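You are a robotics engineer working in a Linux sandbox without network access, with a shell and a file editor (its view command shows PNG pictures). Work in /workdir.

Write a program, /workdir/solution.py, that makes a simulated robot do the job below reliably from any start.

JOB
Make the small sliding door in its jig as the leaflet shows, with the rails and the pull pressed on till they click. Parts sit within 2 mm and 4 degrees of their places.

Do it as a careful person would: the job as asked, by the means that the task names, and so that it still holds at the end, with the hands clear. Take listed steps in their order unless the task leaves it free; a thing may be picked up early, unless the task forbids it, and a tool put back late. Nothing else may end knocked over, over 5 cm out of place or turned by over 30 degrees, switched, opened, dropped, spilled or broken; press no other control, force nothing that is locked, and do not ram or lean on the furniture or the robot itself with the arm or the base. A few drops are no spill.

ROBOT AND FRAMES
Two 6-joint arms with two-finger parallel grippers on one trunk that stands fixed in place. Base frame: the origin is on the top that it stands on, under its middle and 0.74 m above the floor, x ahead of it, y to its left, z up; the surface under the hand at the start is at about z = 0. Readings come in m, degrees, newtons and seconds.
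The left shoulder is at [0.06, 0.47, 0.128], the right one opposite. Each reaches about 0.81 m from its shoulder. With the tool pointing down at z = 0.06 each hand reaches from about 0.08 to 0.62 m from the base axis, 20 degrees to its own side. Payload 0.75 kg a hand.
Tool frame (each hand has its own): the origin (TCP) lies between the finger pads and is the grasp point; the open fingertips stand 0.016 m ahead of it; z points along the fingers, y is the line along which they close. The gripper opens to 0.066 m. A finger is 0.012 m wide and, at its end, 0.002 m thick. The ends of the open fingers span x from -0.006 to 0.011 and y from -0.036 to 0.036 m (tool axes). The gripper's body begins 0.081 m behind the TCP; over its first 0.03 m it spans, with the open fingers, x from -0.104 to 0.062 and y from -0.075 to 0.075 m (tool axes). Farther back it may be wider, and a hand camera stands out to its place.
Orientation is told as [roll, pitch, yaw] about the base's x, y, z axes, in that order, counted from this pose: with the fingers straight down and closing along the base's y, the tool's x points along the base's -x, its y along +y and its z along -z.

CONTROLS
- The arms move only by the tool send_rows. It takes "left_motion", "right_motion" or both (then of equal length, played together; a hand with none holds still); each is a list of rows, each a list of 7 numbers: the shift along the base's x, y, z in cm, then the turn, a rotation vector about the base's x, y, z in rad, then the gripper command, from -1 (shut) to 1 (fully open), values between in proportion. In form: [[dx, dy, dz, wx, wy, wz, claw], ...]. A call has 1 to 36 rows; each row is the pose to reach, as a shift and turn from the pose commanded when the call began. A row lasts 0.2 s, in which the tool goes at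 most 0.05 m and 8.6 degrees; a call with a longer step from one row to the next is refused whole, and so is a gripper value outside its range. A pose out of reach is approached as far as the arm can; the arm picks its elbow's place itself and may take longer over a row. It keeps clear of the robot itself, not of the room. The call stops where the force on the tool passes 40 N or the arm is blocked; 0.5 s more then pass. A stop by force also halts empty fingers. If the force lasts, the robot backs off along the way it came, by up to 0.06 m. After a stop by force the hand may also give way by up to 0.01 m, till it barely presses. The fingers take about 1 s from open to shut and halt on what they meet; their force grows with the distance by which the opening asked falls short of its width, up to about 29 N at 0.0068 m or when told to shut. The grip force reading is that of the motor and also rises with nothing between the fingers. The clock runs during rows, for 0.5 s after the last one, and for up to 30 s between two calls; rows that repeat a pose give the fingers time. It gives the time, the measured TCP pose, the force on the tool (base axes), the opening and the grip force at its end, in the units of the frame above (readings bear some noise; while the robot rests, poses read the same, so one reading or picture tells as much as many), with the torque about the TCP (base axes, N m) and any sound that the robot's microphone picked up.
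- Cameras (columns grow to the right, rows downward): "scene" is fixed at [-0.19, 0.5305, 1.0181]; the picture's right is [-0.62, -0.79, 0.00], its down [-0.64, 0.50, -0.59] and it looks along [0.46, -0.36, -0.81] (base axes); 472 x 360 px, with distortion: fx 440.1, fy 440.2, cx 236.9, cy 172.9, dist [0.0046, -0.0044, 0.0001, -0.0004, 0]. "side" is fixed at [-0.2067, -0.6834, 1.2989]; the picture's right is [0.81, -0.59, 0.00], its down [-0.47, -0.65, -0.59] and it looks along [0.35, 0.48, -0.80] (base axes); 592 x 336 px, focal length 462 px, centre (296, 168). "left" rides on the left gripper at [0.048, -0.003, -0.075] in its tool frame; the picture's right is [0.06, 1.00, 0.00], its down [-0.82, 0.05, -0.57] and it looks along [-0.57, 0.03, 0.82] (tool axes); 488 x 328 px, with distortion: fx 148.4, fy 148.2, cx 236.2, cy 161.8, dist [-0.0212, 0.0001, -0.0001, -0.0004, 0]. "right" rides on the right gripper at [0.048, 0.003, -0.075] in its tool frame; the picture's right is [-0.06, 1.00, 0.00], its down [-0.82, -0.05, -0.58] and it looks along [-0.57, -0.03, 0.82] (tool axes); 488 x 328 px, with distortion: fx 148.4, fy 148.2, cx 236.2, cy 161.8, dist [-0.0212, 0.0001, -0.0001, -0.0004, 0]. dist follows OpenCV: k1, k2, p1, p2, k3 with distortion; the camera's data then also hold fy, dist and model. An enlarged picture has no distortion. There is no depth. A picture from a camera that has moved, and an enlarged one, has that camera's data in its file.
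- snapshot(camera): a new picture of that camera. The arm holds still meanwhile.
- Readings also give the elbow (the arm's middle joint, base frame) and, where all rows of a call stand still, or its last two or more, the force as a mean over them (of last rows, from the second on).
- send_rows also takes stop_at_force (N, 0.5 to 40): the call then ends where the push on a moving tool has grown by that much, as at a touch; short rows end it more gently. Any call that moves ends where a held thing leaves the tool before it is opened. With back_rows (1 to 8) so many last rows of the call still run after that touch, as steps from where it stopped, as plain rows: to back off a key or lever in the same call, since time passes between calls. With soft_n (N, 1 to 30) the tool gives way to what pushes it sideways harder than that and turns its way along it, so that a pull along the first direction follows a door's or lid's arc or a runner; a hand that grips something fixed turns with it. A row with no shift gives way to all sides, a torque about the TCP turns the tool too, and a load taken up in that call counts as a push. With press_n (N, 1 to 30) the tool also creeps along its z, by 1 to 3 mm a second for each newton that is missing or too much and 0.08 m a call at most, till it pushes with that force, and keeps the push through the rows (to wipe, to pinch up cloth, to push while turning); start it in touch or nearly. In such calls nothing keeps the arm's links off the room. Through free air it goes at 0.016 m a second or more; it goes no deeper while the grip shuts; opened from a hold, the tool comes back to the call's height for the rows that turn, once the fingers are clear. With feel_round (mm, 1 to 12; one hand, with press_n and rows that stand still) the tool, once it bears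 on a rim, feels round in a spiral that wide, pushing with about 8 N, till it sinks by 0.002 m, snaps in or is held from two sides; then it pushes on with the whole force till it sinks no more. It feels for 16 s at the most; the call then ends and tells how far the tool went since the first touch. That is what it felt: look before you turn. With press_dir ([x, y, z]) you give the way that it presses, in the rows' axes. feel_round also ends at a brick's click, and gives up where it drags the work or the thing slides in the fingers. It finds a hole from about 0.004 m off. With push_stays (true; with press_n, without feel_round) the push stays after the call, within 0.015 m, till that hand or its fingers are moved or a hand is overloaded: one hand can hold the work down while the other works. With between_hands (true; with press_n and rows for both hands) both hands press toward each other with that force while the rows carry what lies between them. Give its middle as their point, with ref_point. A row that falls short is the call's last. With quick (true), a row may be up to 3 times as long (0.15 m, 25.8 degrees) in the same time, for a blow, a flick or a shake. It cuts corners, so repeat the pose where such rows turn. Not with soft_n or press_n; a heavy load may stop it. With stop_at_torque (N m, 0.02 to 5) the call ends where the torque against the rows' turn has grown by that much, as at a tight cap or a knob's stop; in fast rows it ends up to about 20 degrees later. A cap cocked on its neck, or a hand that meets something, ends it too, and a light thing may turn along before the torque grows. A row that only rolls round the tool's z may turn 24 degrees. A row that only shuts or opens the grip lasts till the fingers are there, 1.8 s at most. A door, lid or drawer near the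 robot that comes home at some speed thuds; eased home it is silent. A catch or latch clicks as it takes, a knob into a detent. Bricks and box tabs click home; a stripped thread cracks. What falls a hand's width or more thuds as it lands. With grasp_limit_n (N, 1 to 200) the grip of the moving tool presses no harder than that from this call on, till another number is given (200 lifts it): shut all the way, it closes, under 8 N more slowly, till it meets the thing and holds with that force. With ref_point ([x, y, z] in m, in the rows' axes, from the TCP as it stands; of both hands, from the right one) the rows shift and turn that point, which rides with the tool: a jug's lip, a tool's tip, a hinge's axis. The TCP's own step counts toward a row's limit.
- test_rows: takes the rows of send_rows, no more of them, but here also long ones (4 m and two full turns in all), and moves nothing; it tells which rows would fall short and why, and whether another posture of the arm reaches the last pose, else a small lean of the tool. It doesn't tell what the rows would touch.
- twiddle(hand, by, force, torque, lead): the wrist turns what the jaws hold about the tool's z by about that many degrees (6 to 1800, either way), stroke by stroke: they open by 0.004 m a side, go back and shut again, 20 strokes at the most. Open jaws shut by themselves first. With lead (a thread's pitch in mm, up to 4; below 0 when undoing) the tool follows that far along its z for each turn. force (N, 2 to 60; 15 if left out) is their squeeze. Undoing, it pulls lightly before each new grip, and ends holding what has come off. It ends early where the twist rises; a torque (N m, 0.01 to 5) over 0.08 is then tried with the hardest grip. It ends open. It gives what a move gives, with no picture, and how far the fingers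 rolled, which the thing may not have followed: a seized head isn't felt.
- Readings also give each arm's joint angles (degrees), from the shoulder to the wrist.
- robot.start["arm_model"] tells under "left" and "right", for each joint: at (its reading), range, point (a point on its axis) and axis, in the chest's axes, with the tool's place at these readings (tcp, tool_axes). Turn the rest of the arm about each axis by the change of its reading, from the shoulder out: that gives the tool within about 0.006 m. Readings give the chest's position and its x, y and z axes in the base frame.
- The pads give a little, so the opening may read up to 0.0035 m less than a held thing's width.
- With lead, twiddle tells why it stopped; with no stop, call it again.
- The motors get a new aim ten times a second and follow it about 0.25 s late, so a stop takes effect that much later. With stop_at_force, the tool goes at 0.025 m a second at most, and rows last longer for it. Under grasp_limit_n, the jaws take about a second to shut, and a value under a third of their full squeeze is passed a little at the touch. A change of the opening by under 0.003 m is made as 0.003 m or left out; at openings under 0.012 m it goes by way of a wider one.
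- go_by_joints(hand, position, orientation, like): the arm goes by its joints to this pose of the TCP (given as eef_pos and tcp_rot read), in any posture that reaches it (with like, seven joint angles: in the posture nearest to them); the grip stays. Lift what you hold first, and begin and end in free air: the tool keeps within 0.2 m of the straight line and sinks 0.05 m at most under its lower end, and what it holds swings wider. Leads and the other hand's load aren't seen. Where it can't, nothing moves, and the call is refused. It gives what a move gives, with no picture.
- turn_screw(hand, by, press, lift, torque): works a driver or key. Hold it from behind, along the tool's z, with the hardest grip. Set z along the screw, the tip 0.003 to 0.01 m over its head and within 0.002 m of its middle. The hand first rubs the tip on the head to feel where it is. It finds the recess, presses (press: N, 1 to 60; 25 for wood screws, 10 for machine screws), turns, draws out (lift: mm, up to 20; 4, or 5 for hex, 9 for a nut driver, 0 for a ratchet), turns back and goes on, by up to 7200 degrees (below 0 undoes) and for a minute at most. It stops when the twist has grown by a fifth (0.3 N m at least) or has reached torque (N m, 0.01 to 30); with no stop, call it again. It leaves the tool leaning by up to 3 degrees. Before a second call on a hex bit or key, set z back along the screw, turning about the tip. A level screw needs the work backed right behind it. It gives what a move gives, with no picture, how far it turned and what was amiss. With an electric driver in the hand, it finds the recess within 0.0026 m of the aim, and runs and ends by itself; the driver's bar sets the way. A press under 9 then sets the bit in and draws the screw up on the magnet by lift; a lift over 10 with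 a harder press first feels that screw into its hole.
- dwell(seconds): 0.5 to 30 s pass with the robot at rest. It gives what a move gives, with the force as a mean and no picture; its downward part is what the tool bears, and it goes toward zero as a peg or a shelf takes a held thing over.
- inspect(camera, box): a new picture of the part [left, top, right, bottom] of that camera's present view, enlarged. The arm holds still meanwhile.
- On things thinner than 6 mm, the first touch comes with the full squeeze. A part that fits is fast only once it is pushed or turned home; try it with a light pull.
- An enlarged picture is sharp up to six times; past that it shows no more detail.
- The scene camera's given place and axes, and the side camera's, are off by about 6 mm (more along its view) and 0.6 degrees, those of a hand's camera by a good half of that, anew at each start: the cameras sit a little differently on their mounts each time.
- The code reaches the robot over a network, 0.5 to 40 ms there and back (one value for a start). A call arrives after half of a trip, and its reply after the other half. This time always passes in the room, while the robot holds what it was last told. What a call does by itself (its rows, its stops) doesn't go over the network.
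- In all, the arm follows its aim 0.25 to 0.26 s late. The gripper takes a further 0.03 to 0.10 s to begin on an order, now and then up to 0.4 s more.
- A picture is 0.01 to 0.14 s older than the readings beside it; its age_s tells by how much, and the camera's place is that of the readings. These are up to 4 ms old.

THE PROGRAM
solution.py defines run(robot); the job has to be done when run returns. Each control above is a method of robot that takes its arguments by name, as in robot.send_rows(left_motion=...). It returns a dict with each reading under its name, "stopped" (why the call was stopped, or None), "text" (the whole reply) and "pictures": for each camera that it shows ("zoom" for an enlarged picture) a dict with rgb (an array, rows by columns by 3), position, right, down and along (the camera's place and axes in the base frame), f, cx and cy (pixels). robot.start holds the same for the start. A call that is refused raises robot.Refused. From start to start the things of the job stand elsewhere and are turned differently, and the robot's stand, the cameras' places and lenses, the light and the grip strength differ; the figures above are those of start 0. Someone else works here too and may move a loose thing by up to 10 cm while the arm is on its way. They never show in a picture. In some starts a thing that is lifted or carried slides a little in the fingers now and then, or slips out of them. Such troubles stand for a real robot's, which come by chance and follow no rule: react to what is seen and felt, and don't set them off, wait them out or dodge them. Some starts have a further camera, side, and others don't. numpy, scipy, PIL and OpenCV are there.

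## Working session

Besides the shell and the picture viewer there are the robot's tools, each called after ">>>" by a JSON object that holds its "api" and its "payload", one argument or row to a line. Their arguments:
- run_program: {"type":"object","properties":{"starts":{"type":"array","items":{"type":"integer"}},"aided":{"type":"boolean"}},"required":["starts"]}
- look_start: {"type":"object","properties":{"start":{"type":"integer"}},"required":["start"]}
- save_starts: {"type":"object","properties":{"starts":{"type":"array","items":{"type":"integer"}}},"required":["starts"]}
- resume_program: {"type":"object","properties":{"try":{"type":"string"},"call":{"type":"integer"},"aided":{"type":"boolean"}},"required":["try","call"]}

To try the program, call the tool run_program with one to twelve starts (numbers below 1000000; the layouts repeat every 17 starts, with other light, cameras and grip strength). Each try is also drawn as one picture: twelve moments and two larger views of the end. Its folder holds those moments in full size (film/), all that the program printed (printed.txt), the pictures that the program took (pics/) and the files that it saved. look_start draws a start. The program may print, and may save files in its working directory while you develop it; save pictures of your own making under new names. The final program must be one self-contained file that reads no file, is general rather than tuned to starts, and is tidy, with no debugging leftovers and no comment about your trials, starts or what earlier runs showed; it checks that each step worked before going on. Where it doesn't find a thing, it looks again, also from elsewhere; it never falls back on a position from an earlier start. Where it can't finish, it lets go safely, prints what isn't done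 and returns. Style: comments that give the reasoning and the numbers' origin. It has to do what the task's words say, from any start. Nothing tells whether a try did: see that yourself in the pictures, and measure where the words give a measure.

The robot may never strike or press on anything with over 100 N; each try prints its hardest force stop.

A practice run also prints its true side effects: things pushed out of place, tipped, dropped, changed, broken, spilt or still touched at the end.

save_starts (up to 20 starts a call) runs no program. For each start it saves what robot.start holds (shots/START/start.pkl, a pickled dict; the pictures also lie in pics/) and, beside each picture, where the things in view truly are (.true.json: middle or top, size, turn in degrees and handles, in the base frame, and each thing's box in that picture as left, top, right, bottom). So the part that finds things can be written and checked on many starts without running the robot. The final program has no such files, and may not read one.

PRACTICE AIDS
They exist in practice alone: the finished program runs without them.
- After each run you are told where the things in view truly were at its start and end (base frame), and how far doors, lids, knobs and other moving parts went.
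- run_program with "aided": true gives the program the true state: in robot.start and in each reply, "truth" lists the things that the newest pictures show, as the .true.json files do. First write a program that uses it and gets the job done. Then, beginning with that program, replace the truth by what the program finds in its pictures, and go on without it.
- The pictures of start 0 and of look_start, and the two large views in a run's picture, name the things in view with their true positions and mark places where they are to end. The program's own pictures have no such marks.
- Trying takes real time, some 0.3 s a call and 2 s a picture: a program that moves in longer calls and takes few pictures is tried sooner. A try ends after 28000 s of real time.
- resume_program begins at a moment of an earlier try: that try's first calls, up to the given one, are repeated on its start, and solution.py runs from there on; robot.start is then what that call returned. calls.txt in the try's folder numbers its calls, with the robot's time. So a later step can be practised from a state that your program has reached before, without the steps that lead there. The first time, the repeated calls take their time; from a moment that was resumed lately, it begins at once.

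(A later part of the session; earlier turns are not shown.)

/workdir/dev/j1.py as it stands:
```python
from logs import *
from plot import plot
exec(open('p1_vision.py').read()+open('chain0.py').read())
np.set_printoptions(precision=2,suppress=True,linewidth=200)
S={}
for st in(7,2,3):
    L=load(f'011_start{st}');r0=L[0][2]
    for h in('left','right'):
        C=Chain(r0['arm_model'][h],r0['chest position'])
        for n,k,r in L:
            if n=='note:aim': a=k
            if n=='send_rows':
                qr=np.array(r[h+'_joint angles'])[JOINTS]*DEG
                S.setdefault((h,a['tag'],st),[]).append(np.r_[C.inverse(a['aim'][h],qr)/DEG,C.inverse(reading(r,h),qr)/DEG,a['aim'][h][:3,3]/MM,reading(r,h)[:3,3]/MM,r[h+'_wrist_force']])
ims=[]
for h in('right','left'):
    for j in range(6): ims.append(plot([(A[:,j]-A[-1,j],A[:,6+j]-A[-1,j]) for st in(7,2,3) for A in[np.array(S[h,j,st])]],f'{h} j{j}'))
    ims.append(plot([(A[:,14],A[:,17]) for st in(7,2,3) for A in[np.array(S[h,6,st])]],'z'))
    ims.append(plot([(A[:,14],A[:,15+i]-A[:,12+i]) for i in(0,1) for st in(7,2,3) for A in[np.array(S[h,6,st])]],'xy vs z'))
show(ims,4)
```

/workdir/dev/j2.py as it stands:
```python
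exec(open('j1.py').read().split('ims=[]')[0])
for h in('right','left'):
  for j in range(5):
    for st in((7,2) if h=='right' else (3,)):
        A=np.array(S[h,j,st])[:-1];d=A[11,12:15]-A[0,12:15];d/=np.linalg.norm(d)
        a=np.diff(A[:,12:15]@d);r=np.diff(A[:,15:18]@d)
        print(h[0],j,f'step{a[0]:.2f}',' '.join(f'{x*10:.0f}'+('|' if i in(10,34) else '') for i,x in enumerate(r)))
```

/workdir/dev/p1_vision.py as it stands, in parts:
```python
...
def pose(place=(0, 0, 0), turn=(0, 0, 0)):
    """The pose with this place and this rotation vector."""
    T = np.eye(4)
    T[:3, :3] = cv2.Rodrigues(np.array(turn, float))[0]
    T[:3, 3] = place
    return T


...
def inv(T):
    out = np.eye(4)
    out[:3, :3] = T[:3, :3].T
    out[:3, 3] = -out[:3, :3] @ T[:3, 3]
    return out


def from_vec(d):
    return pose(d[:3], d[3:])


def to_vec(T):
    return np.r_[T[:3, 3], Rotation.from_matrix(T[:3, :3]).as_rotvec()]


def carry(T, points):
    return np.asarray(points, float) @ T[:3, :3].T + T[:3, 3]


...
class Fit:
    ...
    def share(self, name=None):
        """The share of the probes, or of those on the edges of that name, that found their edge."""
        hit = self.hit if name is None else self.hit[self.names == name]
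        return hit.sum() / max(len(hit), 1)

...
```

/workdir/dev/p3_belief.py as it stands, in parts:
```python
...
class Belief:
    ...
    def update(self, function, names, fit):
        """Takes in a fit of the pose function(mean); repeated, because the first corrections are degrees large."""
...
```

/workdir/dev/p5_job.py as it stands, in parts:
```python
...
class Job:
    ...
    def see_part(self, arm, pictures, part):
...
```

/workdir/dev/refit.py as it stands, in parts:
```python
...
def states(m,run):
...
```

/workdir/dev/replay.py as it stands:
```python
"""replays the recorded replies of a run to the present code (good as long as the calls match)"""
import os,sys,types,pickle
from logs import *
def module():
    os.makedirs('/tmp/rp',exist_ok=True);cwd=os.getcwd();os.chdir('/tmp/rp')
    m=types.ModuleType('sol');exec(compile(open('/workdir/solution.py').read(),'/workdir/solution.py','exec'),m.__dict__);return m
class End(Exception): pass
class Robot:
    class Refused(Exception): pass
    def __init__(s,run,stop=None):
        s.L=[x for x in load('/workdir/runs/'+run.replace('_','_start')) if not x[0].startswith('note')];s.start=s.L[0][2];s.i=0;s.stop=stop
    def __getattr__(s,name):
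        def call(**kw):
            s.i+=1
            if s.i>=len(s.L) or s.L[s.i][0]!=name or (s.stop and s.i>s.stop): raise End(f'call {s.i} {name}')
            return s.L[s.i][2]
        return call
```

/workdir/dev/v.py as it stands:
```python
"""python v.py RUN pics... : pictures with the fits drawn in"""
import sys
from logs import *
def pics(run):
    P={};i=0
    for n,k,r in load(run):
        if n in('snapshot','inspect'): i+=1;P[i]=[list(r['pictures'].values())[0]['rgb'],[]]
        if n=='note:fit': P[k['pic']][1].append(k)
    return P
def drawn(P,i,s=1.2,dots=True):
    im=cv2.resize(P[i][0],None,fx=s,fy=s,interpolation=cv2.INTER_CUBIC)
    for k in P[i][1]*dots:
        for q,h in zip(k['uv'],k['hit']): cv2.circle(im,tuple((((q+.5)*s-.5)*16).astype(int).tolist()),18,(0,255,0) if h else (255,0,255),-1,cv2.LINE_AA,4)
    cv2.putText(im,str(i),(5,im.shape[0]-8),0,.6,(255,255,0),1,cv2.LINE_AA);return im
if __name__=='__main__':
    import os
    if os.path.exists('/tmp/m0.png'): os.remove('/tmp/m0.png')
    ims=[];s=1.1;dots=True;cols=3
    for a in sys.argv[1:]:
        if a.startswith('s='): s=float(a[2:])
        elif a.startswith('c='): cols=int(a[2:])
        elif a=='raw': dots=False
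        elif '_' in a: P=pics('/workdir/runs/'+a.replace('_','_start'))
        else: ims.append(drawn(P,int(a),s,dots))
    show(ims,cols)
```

View /tmp/m0.png

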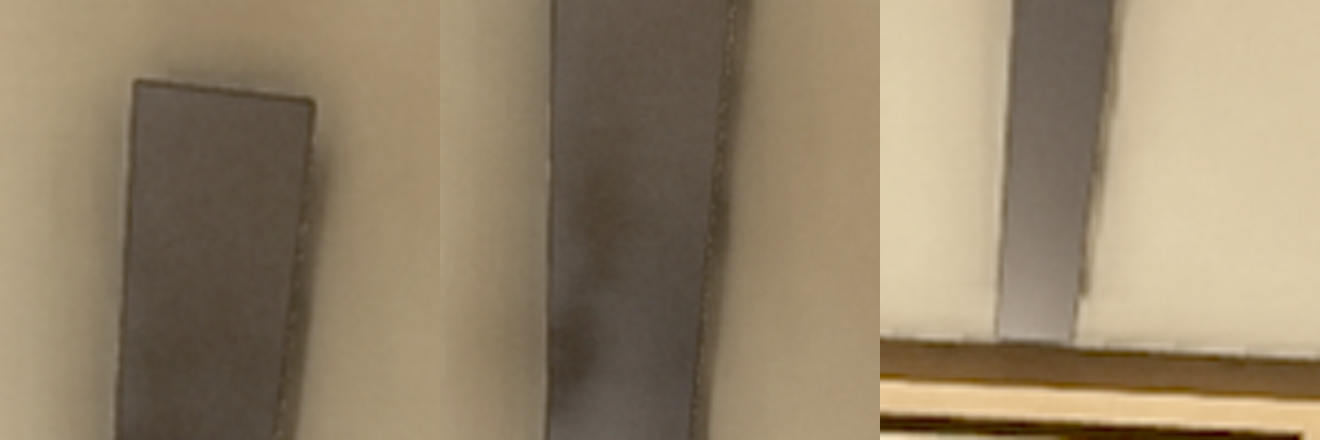

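```bash
cd /workdir; for s in 7 0 11 12; do echo == $s; K='DONE|hover|touch|light|felt|down d' N=100 W=110 ./L 014_$s | awk '/DONE kind=red/{p=1;next} p' | sed 's/ p[0-9]* / /; s/clicks=/k/' | head -40; done 2>&1 | head -130
```

```text
== 7
c444 hover d=[-3.9 -1.1 7.4 -1.1 -1.5 0.1]
c448 touch d=[-3.5 -0.9 4.4 -0.9 -1.8 0.1] push=10.54
c449 light d=[-3.4 -0.9 11.3 -0.8 -2.0 0.1] push=13.36 k0
c455 TEXT text=the left tool went since the first touch: [-0.0103, 0.0011, -0.0023]
c455 felt d=[-3.2 9.0 10.1 -1.3 -0.8 0.1] push=11.2 k0
c586 hover d=[-1.0 -0.0 4.1 -0.2 0.5 -0.0]
c588 touch d=[0.1 0.4 -0.3 0.0 -0.1 -0.0] push=0.5366
c596 light d=[-0.1 0.8 -2.0 0.3 -1.0 -0.1] push=11.81 k1
c596 down d=[-0.1 0.8 -2.0 0.3 -1.0 -0.1] push=11.81 k1
c604 DONE kind=long rail
c673 hover d=[0.4 0.2 3.1 0.6 -0.5 -0.0]
c676 touch d=[0.2 0.5 -0.1 0.5 -0.4 0.1] push=0.9826
c683 light d=[1.1 -0.7 0.7 0.3 -0.0 -0.0] push=11.17 k2
c683 down d=[1.1 -0.7 0.7 0.3 -0.0 -0.0] push=11.17 k2
c691 DONE kind=long rail
c763 hover d=[-0.3 -1.1 5.2 -1.0 0.5 0.1]
c766 touch d=[0.7 0.9 -0.2 -0.2 0.1 0.0] push=0.5213
c773 light d=[0.2 0.6 7.0 0.1 0.0 0.4] push=12.31 k0
c778 felt d=[-0.5 -1.1 0.3 -0.1 0.2 0.3] push=1.207 k0
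c787 down d=[-0.3 -0.6 -1.1 0.2 0.0 0.3] push=16.66 k1
c798 DONE kind=short rail
c867 hover d=[0.9 0.1 3.0 0.0 -0.7 0.1]
c869 touch d=[-0.6 0.8 -0.3 0.2 -0.2 0.1] push=-1.894
c869 down d=[-0.6 0.8 -0.3 0.2 -0.2 0.1] push=-1.894 k1
c948 hover d=[-0.7 0.5 3.4 -0.8 1.1 -0.1]
c951 touch d=[-1.8 0.8 -0.9 -1.1 1.0 0.0] push=0.6715
c956 light d=[-1.3 0.3 7.3 -1.5 0.6 -0.2] push=12.21 k2
c960 felt d=[-0.2 -0.7 -2.2 -1.0 -0.5 0.2] push=3.676 k3
c960 down d=[-0.2 -0.7 -2.2 -1.0 -0.5 0.2] push=3.676 k3
c963 DONE kind=short rail
c1066 hover d=[1.0 0.4 5.0 -1.7 -2.0 0.0]
c1070 touch d=[0.4 0.3 -0.1 -1.7 -1.8 -0.1] push=1.623
c1070 down d=[0.4 0.3 -0.1 -1.7 -1.8 -0.1] push=1.623 k1
c1461 hover d=[-1.5 -1.2 5.3 -0.1 1.3 0.1]
c1465 touch d=[-0.2 -0.0 -0.4 0.4 0.6 0.2] push=0.00482
c1470 light d=[0.2 0.8 7.1 0.8 0.1 0.1] push=12.74 k3
c1473 down d=[0.0 0.9 6.8 1.0 0.1 0.1] push=12.74 k3
c1534 DONE kind=pull
== 0
c369 hover d=[-0.7 -0.6 6.6 -0.3 1.1 -0.1]
c373 touch d=[1.6 0.4 0.5 0.0 0.4 -0.1] push=1.759
c379 light d=[1.1 0.5 5.3 0.2 0.2 -0.3] push=12.07 k0
c386 TEXT text=the left tool went since the first touch: [-0.0052, 0.0029, -0.0021]
c386 felt d=[2.6 5.5 4.2 -0.2 1.5 -0.8] push=6.667 k0
c400 down d=[2.0 4.7 4.2 -0.7 -1.2 -0.6] push=22.41 k0
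c548 hover d=[0.1 -0.6 3.9 -0.6 1.2 0.0]
c554 touch d=[-0.1 0.0 1.5 -0.4 1.2 0.0] push=9.667
c557 light d=[-0.3 -0.0 8.6 -0.3 1.2 0.0] push=16.23 k0
c564 felt d=[-1.6 16.8 -1.3 -0.4 0.1 0.9] push=-0.8965 k0
c581 down d=[-2.1 16.5 -0.6 -0.4 0.8 0.4] push=23.98 k0
c677 hover d=[0.3 -0.5 3.1 -0.3 -0.7 0.1]
c681 touch d=[-2.1 1.0 0.4 0.1 -0.1 0.1] push=-0.5021
c688 light d=[-1.2 0.0 6.1 0.1 -0.2 0.0] push=12.92 k0
c696 felt d=[4.9 -0.5 -0.8 -0.8 -0.8 -0.1] push=4.755 k0
c706 down d=[5.2 -0.2 -2.0 -0.4 -0.6 -0.1] push=15.04 k1
c717 DONE kind=long rail
c795 hover d=[-0.8 -0.4 3.5 0.2 0.4 -0.0]
c802 touch d=[-0.3 -0.1 0.5 0.4 0.0 -0.1] push=8.462
c803 light d=[-0.3 -0.1 7.5 0.4 0.0 -0.1] push=15.74 k0
c808 felt d=[3.2 1.5 0.8 0.0 0.5 0.2] push=2 k1
c808 down d=[3.2 1.5 0.8 0.0 0.5 0.2] push=2 k1
c811 DONE kind=long rail
c878 hover d=[-1.0 -0.9 5.4 -1.2 0.0 0.0]
c881 touch d=[-0.1 0.4 0.4 -0.6 -0.4 -0.0] push=1.491
c892 light d=[0.7 1.2 -0.1 0.7 -1.0 -0.1] push=14.87 k1
c895 down d=[0.4 1.2 -1.1 0.9 -1.2 -0.1] push=20.71 k2
c908 DONE kind=short rail
c979 hover d=[0.7 0.0 1.8 0.2 -0.9 0.1]
c980 touch d=[1.0 -0.1 -0.3 0.0 -1.1 0.1] push=2.526
c980 down d=[1.0 -0.1 -0.3 0.0 -1.1 0.1] push=2.526 k2
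c1059 hover d=[-0.6 0.7 4.4 0.3 0.3 -0.2]
c1062 touch d=[0.3 -0.5 0.4 -0.2 0.0 -0.1] push=0.697
c1071 light d=[0.6 -1.4 0.2 -1.5 -1.0 -0.0] push=12.83 k1
c1074 down d=[0.4 -1.0 -1.1 -1.6 -1.0 -0.0] push=18.07 k2
c1084 DONE kind=short rail
c1169 hover d=[1.1 -0.2 4.6 -0.7 -1.1 0.1]
c1173 touch d=[-0.9 0.5 -0.4 -0.4 -0.4 0.1] push=0.5055
c1173 down d=[-0.9 0.5 -0.4 -0.4 -0.4 0.1] push=0.5055 k2
c1256 hover d=[-1.0 -0.6 3.9 -0.0 -2.5 0.5]
== 11
c594 hover d=[3.5 0.4 7.3 -0.0 0.3 -0.1]
c600 touch d=[3.2 1.1 3.7 -0.1 1.0 -0.3] push=12.77
c600 light d=[3.2 1.1 10.7 -0.1 1.0 -0.3] push=12.77 k0
c604 felt d=[6.8 0.0 4.4 -0.1 0.6 -0.4] push=6.316 k0
c612 down d=[6.5 -0.2 3.1 -0.3 0.9 -0.3] push=15.52 k1
c622 DONE kind=long rail
c811 hover d=[-0.1 0.1 1.7 -0.1 -0.6 -0.1]
c817 touch d=[1.9 0.6 2.0 0.2 -1.2 -0.1] push=12.44
c817 light d=[1.9 0.6 9.0 0.2 -1.2 -0.1] push=12.44 k1
c823 felt d=[-2.6 -0.4 1.7 0.3 -1.7 0.5] push=6.262 k1
c833 down d=[-2.3 -0.2 1.0 0.2 -1.6 0.5] push=14.72 k2
c845 DONE kind=long rail
c914 hover d=[1.5 1.3 7.4 -0.5 0.6 -0.2]
c919 touch d=[0.5 0.4 0.3 -1.2 1.1 -0.2] push=5.294
c922 light d=[0.3 0.2 10.7 -1.4 1.3 -0.0] push=12.31 k0
c927 felt d=[-0.3 -0.2 2.6 -0.5 3.1 -0.5] push=4.428 k0
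c934 down d=[-0.5 0.2 1.1 -0.8 3.4 -0.5] push=18 k1
c944 DONE kind=short rail
c1022 hover d=[0.3 0.1 3.3 -0.8 -0.9 0.1]
c1025 touch d=[1.0 0.9 0.3 -0.6 -0.9 0.0] push=1.029
c1025 down d=[1.0 0.9 0.3 -0.6 -0.9 0.0] push=1.029 k1
c1104 hover d=[-0.4 1.1 5.2 0.8 -0.3 0.1]
c1109 touch d=[0.1 0.3 0.1 0.3 -0.5 -0.0] push=2.121
c1120 light d=[1.9 -0.8 -1.7 -1.2 -1.6 0.1] push=12.72 k3
c1120 down d=[1.9 -0.8 -1.7 -1.2 -1.6 0.1] push=12.72 k3
c1128 DONE kind=short rail
c1200 hover d=[0.6 -0.9 3.1 0.1 -0.5 -0.1]
c1207 touch d=[0.4 0.3 0.8 0.5 -0.5 0.0] push=8.321
c1207 down d=[0.4 0.3 0.8 0.5 -0.5 0.0] push=8.321 k1
c1360 hover d=[-0.7 -0.1 1.6 -0.4 -0.7 -0.1]
c1362 touch d=[0.0 -0.1 0.3 -0.4 -1.0 -0.1] push=0.5174
c1366 light d=[0.9 0.7 5.2 -0.1 -1.6 -0.0] push=0.6779 k3
c1369 down d=[0.3 0.1 4.9 -0.3 -2.0 -0.0] push=0.6779 k3
c1426 DONE kind=pull
== 12
c459 hover d=[-1.2 -0.4 6.0 -0.5 1.1 -0.1]
c463 touch d=[1.1 -0.7 -1.9 -0.4 0.3 -0.2] push=-0.3383
c472 light d=[0.1 -1.0 2.0 -0.2 0.1 0.0] push=13.74 k0
c475 down d=[0.2 -0.6 0.9 -0.1 -0.1 0.0] push=17.13 k1
c488 DONE kind=long rail
c568 hover d=[-1.2 -0.4 6.0 -0.0 2.7 -0.0]
c574 touch d=[-1.1 -0.4 3.1 0.2 2.4 0.2] push=8.692
c575 light d=[-1.1 -0.5 10.0 0.2 2.4 0.2] push=12.06 k1
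c579 TEXT text=the left tool went since the first touch: [-0.0092, 0.0002, -0.0031]
c579 felt d=[-0.6 7.8 7.1 -0.5 2.8 1.3] push=9.294 k1
c818 hover d=[-0.3 -0.7 3.8 0.0 0.4 0.3]
c824 touch d=[0.8 -0.5 2.6 0.2 -0.1 0.1] push=10.1
c826 light d=[0.7 -0.6 9.6 0.2 -0.1 0.1] push=14.59 k1
c833 felt d=[5.3 0.2 3.2 0.0 -0.2 -0.2] push=5.431 k1
```

```bash
cd /workdir/dev; cat > heldhist.py <<'E'
import sys
from refit import *
m=module();got={};m.note=lambda name,fit=None,**kw:got.update(fit=fit,**kw)
np.set_printoptions(precision=1,suppress=True,linewidth=200,floatmode='fixed')
for run in sys.argv[2:]:
    last=None;out=[]
    for label,k,j,arm,part,pics in states(m,run):
        if label!=sys.argv[1]: continue
        key=k['part'][1].tobytes()
        if key!=last: out.append([]);last=key
        j.see_part(arm,pics(),part);f=got['fit']
        g=m.pose(m.carry(m.inv(part.anchor),m.TIP))
        d=m.to_vec(m.inv(g)@m.from_vec(j.belief.mean['part'])@g)*m.U
        out[-1].append(f"p{k['pic']} {f.share():.2f}/{f.share('end'):.1f} x{d[0]:.1f} z{d[2]:.1f} p{d[4]:.1f}")
    for o in out: print(run,' | '.join(o))
E
OMP_NUM_THREADS=1 python heldhist.py long-held 014_7 014_0 014_11 014_12
```

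```text
014_7 p118 1.00/1.0 x-0.4 z-1.4 p0.5 | p121 0.99/1.0 x-0.8 z-1.3 p0.7 | p124 0.92/1.0 x8.0 z-0.4 p-3.1 | p127 0.82/1.0 x23.0 z6.3 p-3.3 | p130 0.82/0.8 x20.2 z6.9 p-3.7 | p133 0.83/1.0 x18.5 z6.6 p-3.0 | p136 0.84/1.0 x6.6 z2.9 p-2.5 | p139 0.87/1.0 x2.9 z6.6 p-4.8 | p142 0.88/1.0 x15.3 z6.7 p-3.2
014_7 p170 0.98/1.0 x-0.3 z-1.5 p-0.1 | p173 0.98/1.0 x-0.6 z-1.4 p0.2 | p176 0.94/1.0 x-0.5 z-1.1 p0.1 | p179 0.80/0.0 x-0.5 z-0.7 p0.0
014_7 p191 1.00/1.0 x0.6 z-0.3 p-0.5 | p194 0.99/1.0 x1.1 z-0.3 p-0.8 | p197 0.92/0.0 x1.0 z-0.3 p-1.0 | p200 0.91/0.0 x0.9 z-0.4 p-1.3 | p203 0.92/0.0 x0.9 z-0.4 p-1.4
014_0 p103 0.89/0.0 x-0.0 z0.2 p-0.0 | p106 0.90/0.2 x0.1 z0.3 p-0.2 | p109 0.89/0.0 x0.4 z0.4 p0.1 | p112 0.88/0.0 x0.5 z0.4 p0.5 | p115 0.89/0.0 x0.5 z0.4 p0.6 | p118 0.88/0.0 x0.2 z6.1 p-1.3
014_0 p149 0.99/0.8 x0.4 z0.0 p0.4 | p152 0.91/0.2 x0.4 z0.1 p1.0 | p155 1.00/1.0 x0.9 z0.3 p0.9 | p158 0.99/0.5 x1.5 z0.2 p0.9 | p161 0.99/0.8 x2.1 z0.2 p0.9 | p164 0.99/0.8 x2.6 z0.2 p1.0 | p167 0.99/0.8 x3.0 z0.1 p1.0 | p170 0.99/0.8 x3.4 z0.1 p1.1 | p173 0.87/0.5 x3.7 z0.7 p1.9
014_0 p188 0.91/1.0 x-0.4 z0.6 p0.4 | p191 1.00/1.0 x5.6 z-5.0 p-0.6 | p194 0.94/1.0 x4.7 z-5.2 p-0.7 | p197 1.00/1.0 x3.8 z-5.0 p-0.7 | p200 1.00/1.0 x3.3 z-4.9 p-0.7 | p203 1.00/1.0 x3.3 z-4.8 p-0.7
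014_0 p215 0.96/0.2 x0.8 z0.5 p0.4 | p218 0.96/0.2 x1.2 z0.8 p0.2 | p221 0.96/1.0 x1.7 z1.3 p0.1 | p224 0.85/1.0 x2.2 z1.9 p-0.0 | p227 0.88/1.0 x2.7 z2.3 p-0.1 | p230 0.83/1.0 x3.2 z2.5 p-0.1
014_11 p184 1.00/1.0 x0.3 z-1.1 p-0.3 | p187 1.00/1.0 x0.6 z-1.0 p-0.2 | p190 0.93/1.0 x0.0 z-0.4 p-0.0 | p193 0.91/1.0 x1.1 z4.6 p0.6 | p196 0.88/1.0 x2.3 z5.2 p0.6 | p199 0.89/1.0 x3.7 z5.1 p0.2 | p202 0.84/1.0 x5.2 z4.9 p-0.2 | p205 0.87/1.0 x7.0 z5.0 p-0.5
014_11 p264 0.99/1.0 x16.8 z-1.6 p1.7 | p267 1.00/1.0 x19.3 z-1.8 p2.2 | p270 0.99/1.0 x19.5 z-1.6 p1.8 | p273 0.96/0.0 x18.7 z-1.5 p1.6 | p276 0.96/0.0 x18.5 z-1.4 p1.4
014_12 p131 1.00/1.0 x-0.4 z-0.6 p1.0 | p134 0.97/0.0 x-0.6 z-0.5 p0.8 | p137 0.96/0.0 x-0.8 z-0.3 p0.0 | p140 0.94/0.0 x-0.8 z-0.3 p-0.1 | p143 0.94/0.0 x-0.8 z-0.3 p-0.1
014_12 p155 0.99/1.0 x0.2 z-0.8 p0.5 | p158 0.99/1.0 x0.2 z-0.7 p0.7 | p161 0.86/1.0 x0.8 z-0.2 p0.6 | p164 0.92/0.8 x8.2 z1.8 p0.6 | p167 0.90/1.0 x8.6 z1.7 p0.7 | p170 0.88/0.8 x8.8 z1.7 p0.2 | p173 0.91/0.8 x11.2 z4.0 p-1.3
014_12 p226 0.99/0.8 x0.5 z0.9 p0.4 | p229 0.99/1.0 x0.4 z1.0 p0.4 | p232 0.89/0.8 x1.0 z1.5 p0.2 | p235 0.87/0.8 x1.6 z2.2 p0.0 | p238 0.91/0.8 x2.2 z2.7 p-0.1 | p241 0.90/0.5 x2.8 z3.0 p-0.1 | p244 0.89/0.5 x3.4 z3.1 p-0.1 | p247 0.87/0.5 x3.8 z3.2 p-0.6
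```

```bash
cd /workdir/dev; python v.py 014_7 122 123 126 014_12 162 163 014_11 192 014_0 222 223 190 s=0.9
```

```text
(no output)
```

View /tmp/m0.png

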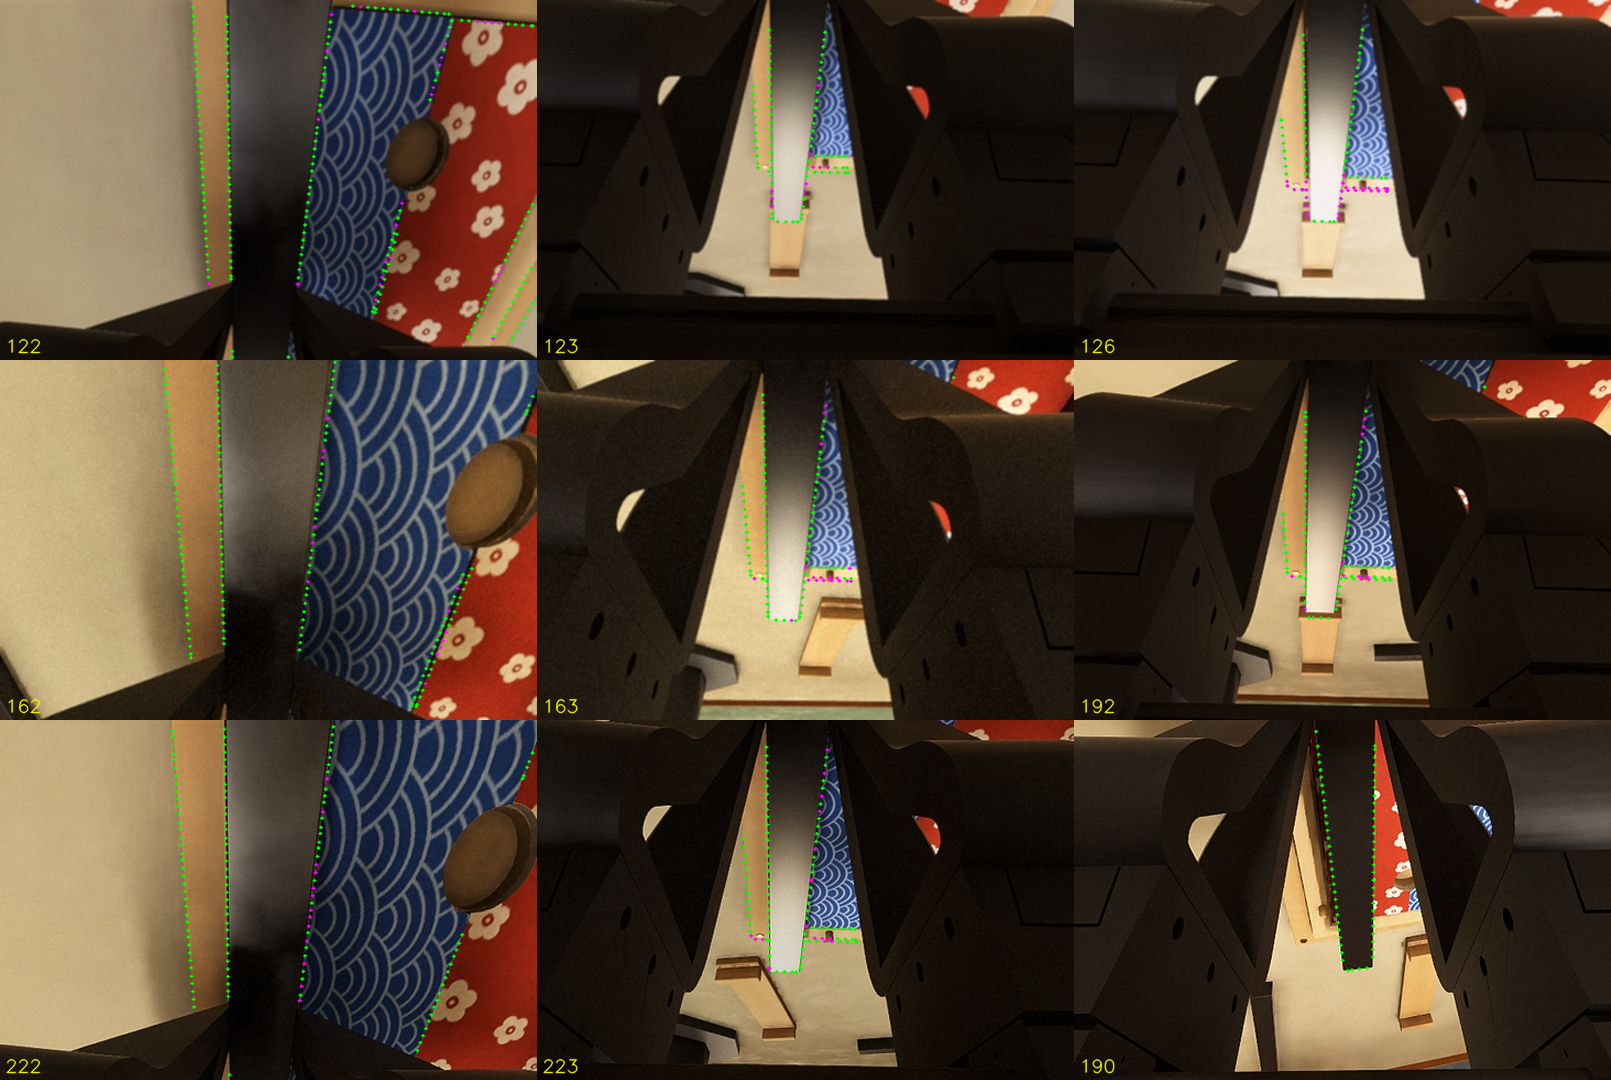

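```bash
cd /workdir/dev; for l in short-held blue-held red-held pull-held; do echo $l; OMP_NUM_THREADS=1 python heldhist.py $l 014_7 014_0 014_11 014_12 | sed 's#/[01]\.[0-9]##g' | cut -c1-250; done
```

```text
short-held
014_7 p215 0.94 x-0.2 z-0.3 p0.5 | p218 1.00 x-0.1 z-2.3 p-0.4 | p221 1.00 x-0.1 z-2.7 p-0.1 | p224 1.00 x-0.1 z-2.9 p-0.1 | p227 1.00 x-0.1 z-3.1 p-0.2
014_7 p239 1.00 x0.6 z1.7 p-0.8 | p242 1.00 x0.6 z1.9 p-0.6 | p245 0.99 x0.6 z1.9 p-0.6 | p248 0.98 x0.6 z1.9 p-0.7 | p251 0.99 x0.6 z1.9 p-0.6
014_7 p266 0.96 x-1.5 z1.1 p0.9 | p269 1.00 x-1.5 z1.1 p0.8 | p272 1.00 x-1.4 z1.3 p0.7 | p275 0.98 x-1.4 z1.2 p0.5 | p278 1.00 x-1.4 z1.0 p0.2
014_0 p242 0.98 x-0.5 z-0.0 p0.8 | p245 0.93 x-0.6 z0.3 p0.9 | p248 1.00 x-0.5 z0.2 p0.1 | p251 1.00 x-0.5 z-0.0 p-0.2 | p254 1.00 x-0.5 z-0.2 p-0.5
014_0 p266 1.00 x0.2 z0.7 p-0.7 | p269 1.00 x0.3 z0.9 p-1.0 | p272 0.99 x0.2 z0.8 p-1.2 | p275 0.99 x0.2 z0.7 p-1.3 | p278 0.98 x0.2 z0.7 p-1.3
014_0 p293 0.99 x0.1 z-0.7 p0.7 | p296 1.00 x0.1 z-0.8 p0.9 | p299 0.99 x0.1 z-0.6 p0.6 | p302 0.98 x0.1 z-0.8 p0.1 | p305 0.98 x0.1 z-1.0 p-0.3
014_11 p288 1.00 x0.3 z-0.4 p-0.5 | p291 1.00 x0.3 z-0.3 p-0.8 | p294 1.00 x0.3 z-0.3 p-0.7 | p297 1.00 x0.4 z-0.4 p-0.7 | p300 1.00 x0.6 z-0.5 p-0.6
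014_11 p312 1.00 x0.0 z-1.7 p-2.6 | p315 1.00 x-0.0 z-1.5 p-2.4 | p318 0.99 x-0.1 z-1.4 p-2.3 | p321 0.95 x-0.0 z-1.4 p-2.3 | p324 0.95 x-0.0 z-1.3 p-2.5 | p327 0.98 x-0.0 z-1.2 p-2.7 | p330 0.94 x-0.0 z-1.2 p-2.8
014_11 p345 0.96 x-0.2 z0.3 p1.1 | p348 1.00 x-0.2 z0.3 p1.3 | p351 0.99 x-0.1 z0.5 p0.9 | p354 1.00 x-0.1 z0.4 p0.6 | p357 0.80 x0.3 z-0.0 p-0.2
014_12 p259 1.00 x-0.1 z-0.4 p0.6 | p262 1.00 x-0.1 z-0.3 p0.2 | p265 1.00 x-0.1 z-0.2 p0.1 | p268 0.99 x-0.2 z-0.3 p-0.0
014_12 p280 0.98 x-0.4 z-0.2 p0.1 | p283 1.00 x-0.3 z-0.0 p0.1 | p286 0.99 x-0.3 z0.0 p-0.1 | p289 1.00 x-0.3 z-0.0 p-0.3 | p292 0.99 x-0.4 z-0.2 p-0.6
blue-held
014_7 p26 0.93 x-0.3 z0.6 p-0.4 | p29 0.79 x-0.4 z0.8 p-0.5 | p32 0.94 x-0.5 z0.8 p-0.5 | p35 0.95 x0.3 z-2.7 p2.1 | p38 0.95 x0.2 z-2.7 p2.1 | p41 0.93 x0.2 z-2.7 p2.1 | p44 0.94 x-0.0 z-2.7 p2.1 | p47 0.96 x-0.1 z-2.7 p2.1
014_0 p26 0.92 x-0.3 z0.3 p0.3 | p29 0.81 x-0.3 z0.5 p0.0 | p32 0.82 x-0.9 z0.5 p0.0 | p35 0.90 x-1.0 z0.3 p-0.0 | p38 0.92 x-1.0 z0.3 p-0.0
014_11 p26 0.94 x0.1 z-0.1 p0.3 | p29 0.83 x0.0 z0.2 p0.3 | p32 0.96 x-0.0 z0.1 p0.2 | p35 0.96 x0.3 z-0.1 p0.2
014_12 p26 0.88 x-0.5 z-0.3 p-0.3 | p29 0.91 x-0.7 z0.0 p-0.4
014_12 p57 0.93 x-1.1 z-0.4 p0.1 | p60 0.82 x-1.8 z-0.2 p-0.4 | p63 0.90 x-1.6 z-0.1 p-0.3 | p66 0.93 x-1.5 z-0.2 p-0.4 | p69 0.93 x-1.3 z-0.2 p-0.4
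red-held
014_7 p72 0.79 x1.1 z-0.0 p0.2 | p75 0.80 x1.1 z0.0 p0.2 | p78 0.75 x1.0 z-0.1 p0.3 | p81 0.78 x1.1 z-0.1 p0.2 | p84 0.76 x1.1 z-0.1 p0.2 | p87 0.76 x1.0 z-0.1 p0.2 | p90 0.78 x1.0 z-0.1 p0.2 | p93 0.80 x1.0 z-0.1 p0.2
014_0 p63 0.81 x0.5 z1.1 p0.3 | p66 0.80 x0.7 z1.2 p0.3 | p69 0.67 x0.7 z1.1 p0.3 | p72 0.75 x0.5 z1.0 p0.3 | p75 0.77 x0.4 z1.0 p0.3 | p78 0.76 x0.4 z1.0 p0.3
014_11 p60 0.81 x0.9 z-0.2 p0.2 | p63 0.84 x0.6 z-0.1 p0.5 | p66 0.72 x0.7 z-0.0 p0.5 | p69 0.82 x0.6 z-0.2 p0.6 | p72 0.83 x0.7 z-0.2 p0.5
014_12 p94 0.79 x0.7 z-0.1 p0.1 | p97 0.80 x0.7 z-0.0 p0.1 | p100 0.76 x0.7 z-0.0 p0.1 | p103 0.79 x0.7 z-0.0 p0.2 | p106 0.79 x0.7 z-0.1 p0.2
pull-held
014_7 p290 1.00 x0.4 z-0.5 p-1.4 | p293 0.88 x0.3 z-0.3 p-1.3 | p296 0.68 x-0.0 z-0.4 p-1.9 | p299 0.66 x0.4 z-1.2 p-1.4 | p302 0.70 x1.3 z-1.1 p-6.0 | p305 0.60 x1.1 z-0.8 p-6.7 | p308 0.57 x0.9 z-0.7 p-7.5 | p311 0.62 x0.9 z-0.7 p-7.5
014_7 p326 0.65 x-0.4 z-4.6 p0.2
014_7 p354 0.75 x-1.8 z-0.3 p8.6 | p357 0.83 x-1.6 z-0.5 p8.2 | p360 0.78 x-1.4 z-1.6 p9.5 | p363 0.65 x-1.6 z-0.2 p8.3 | p366 0.49 x-1.6 z-0.2 p8.3
014_7 p435 0.72 x-1.3 z-0.3 p-1.0 | p438 0.81 x-1.1 z0.0 p-1.0 | p441 0.75 x-0.9 z0.2 p-0.3 | p444 0.92 x-1.0 z0.1 p0.1 | p447 0.89 x-1.1 z-0.0 p0.4 | p450 1.00 x-1.2 z-0.1 p0.7 | p453 0.86 x-1.2 z-0.5 p0.6
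014_0 p317 0.97 x0.5 z0.3 p-0.9 | p320 1.00 x0.3 z0.4 p-1.9 | p323 0.79 x0.5 z0.3 p-1.9 | p326 0.92 x0.9 z-0.2 p-1.9 | p329 0.92 x1.0 z-0.5 p-2.1 | p332 0.97 x1.2 z-0.8 p-2.4 | p335 0.92 x1.2 z-0.9 p-2.6
014_0 p350 0.92 x-1.0 z1.3 p2.7 | p353 0.92 x-1.1 z-0.3 p2.3 | p356 0.95 x-1.0 z0.6 p4.4 | p359 0.85 x-0.9 z-0.0 p2.6 | p362 0.87 x-1.0 z-0.2 p1.7 | p365 0.92 x-1.0 z-0.2 p1.4 | p368 0.36 x-1.0 z-0.2 p1.4
014_0 p396 0.87 x-0.3 z1.8 p1.6 | p399 0.92 x-0.4 z1.4 p3.8 | p402 0.87 x-0.1 z1.2 p3.8 | p405 0.85 x-0.3 z0.9 p1.5 | p408 0.90 x-0.3 z0.8 p0.8 | p411 0.92 x-0.4 z0.7 p0.7 | p414 0.95 x-0.4 z0.5 p1.3 | p417 0.92 x-0.5 z0.2 p1.4
014_0 p432 0.84 x1.1 z3.9 p-11.7 | p435 0.84 x2.0 z3.5 p-6.7 | p438 0.86 x1.6 z3.4 p-7.6 | p441 0.72 x1.3 z3.0 p-8.0 | p444 0.78 x1.2 z2.3 p-7.9
014_11 p369 1.00 x-0.1 z0.9 p-1.0 | p372 1.00 x-0.4 z1.1 p-1.6 | p375 0.92 x-0.0 z1.6 p3.2 | p378 0.79 x-0.0 z1.8 p3.2 | p381 0.82 x0.0 z1.6 p2.9
014_11 p396 0.72 x-0.5 z-4.8 p-0.5
014_11 p424 0.81 x-0.8 z0.9 p1.5 | p427 0.81 x-0.6 z1.3 p-0.5 | p430 0.77 x-0.5 z1.0 p-1.3 | p433 0.83 x-0.5 z0.8 p-1.4 | p436 0.83 x-0.3 z0.6 p-2.2 | p439 0.72 x-0.4 z0.3 p-2.5
014_12 p304 1.00 x-1.2 z2.3 p-1.5 | p307 0.82 x-0.8 z1.6 p-1.2 | p310 0.83 x-0.2 z0.9 p-1.1 | p313 0.82 x-0.3 z0.3 p0.0 | p316 0.82 x-0.3 z0.4 p0.8 | p319 0.87 x0.1 z-0.9 p-0.7 | p322 0.85 x0.1 z-0.8 p-0.7 | p325 0.95 x0.0 z-0.7 p-0.7
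014_12 p340 0.64 x-0.3 z-0.6 p-1.8 | p343 0.76 x-0.5 z-0.1 p-0.8 | p346 0.78 x-0.5 z0.1 p-0.4 | p349 0.82 x-0.5 z0.2 p-0.3 | p352 0.77 x-0.4 z-0.0 p-0.7 | p355 0.71 x2.1 z-0.1 p-9.7
```

```bash
cd /workdir/dev; python v.py 014_7 312 315 324 364 014_0 366 014_12 353 356 014_11 382 385 s=0.9; grep -n "back" old/v1/*.py j2.py | head -8
```

```text
old/v1/p1_vision.py:99:        r2 = np.minimum(x * x + y * y, 9.0)  # the lens formula folds back far outside the picture
old/v1/p3_belief.py:30:        back, out = inv(function(self.mean)), np.zeros((6, len(self.cov)))
old/v1/p3_belief.py:32:            moved = np.array([back @ function({**self.mean, name: self.mean[name] + 1e-6 * d}) for d in np.eye(6)])
old/v1/p3_belief.py:105:# Corners of a finger, y counted from its pad: tip front, tip back, tip outside, up the outside, up the back.
old/v1/p3_belief.py:121:    front, back, outside, up_outside, up_back = FINGER
old/v1/p3_belief.py:122:    lines = [(front, back, (0, -1, 0)), (outside, 0.2 * outside + 0.8 * up_outside, (0, 1, 1)),
old/v1/p3_belief.py:123:             (back, 0.2 * back + 0.8 * up_back, (0, -1, 0))]
old/v1/p5_job.py:142:        best_back = 0.05 if kind is LONG_RAIL else 0
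```

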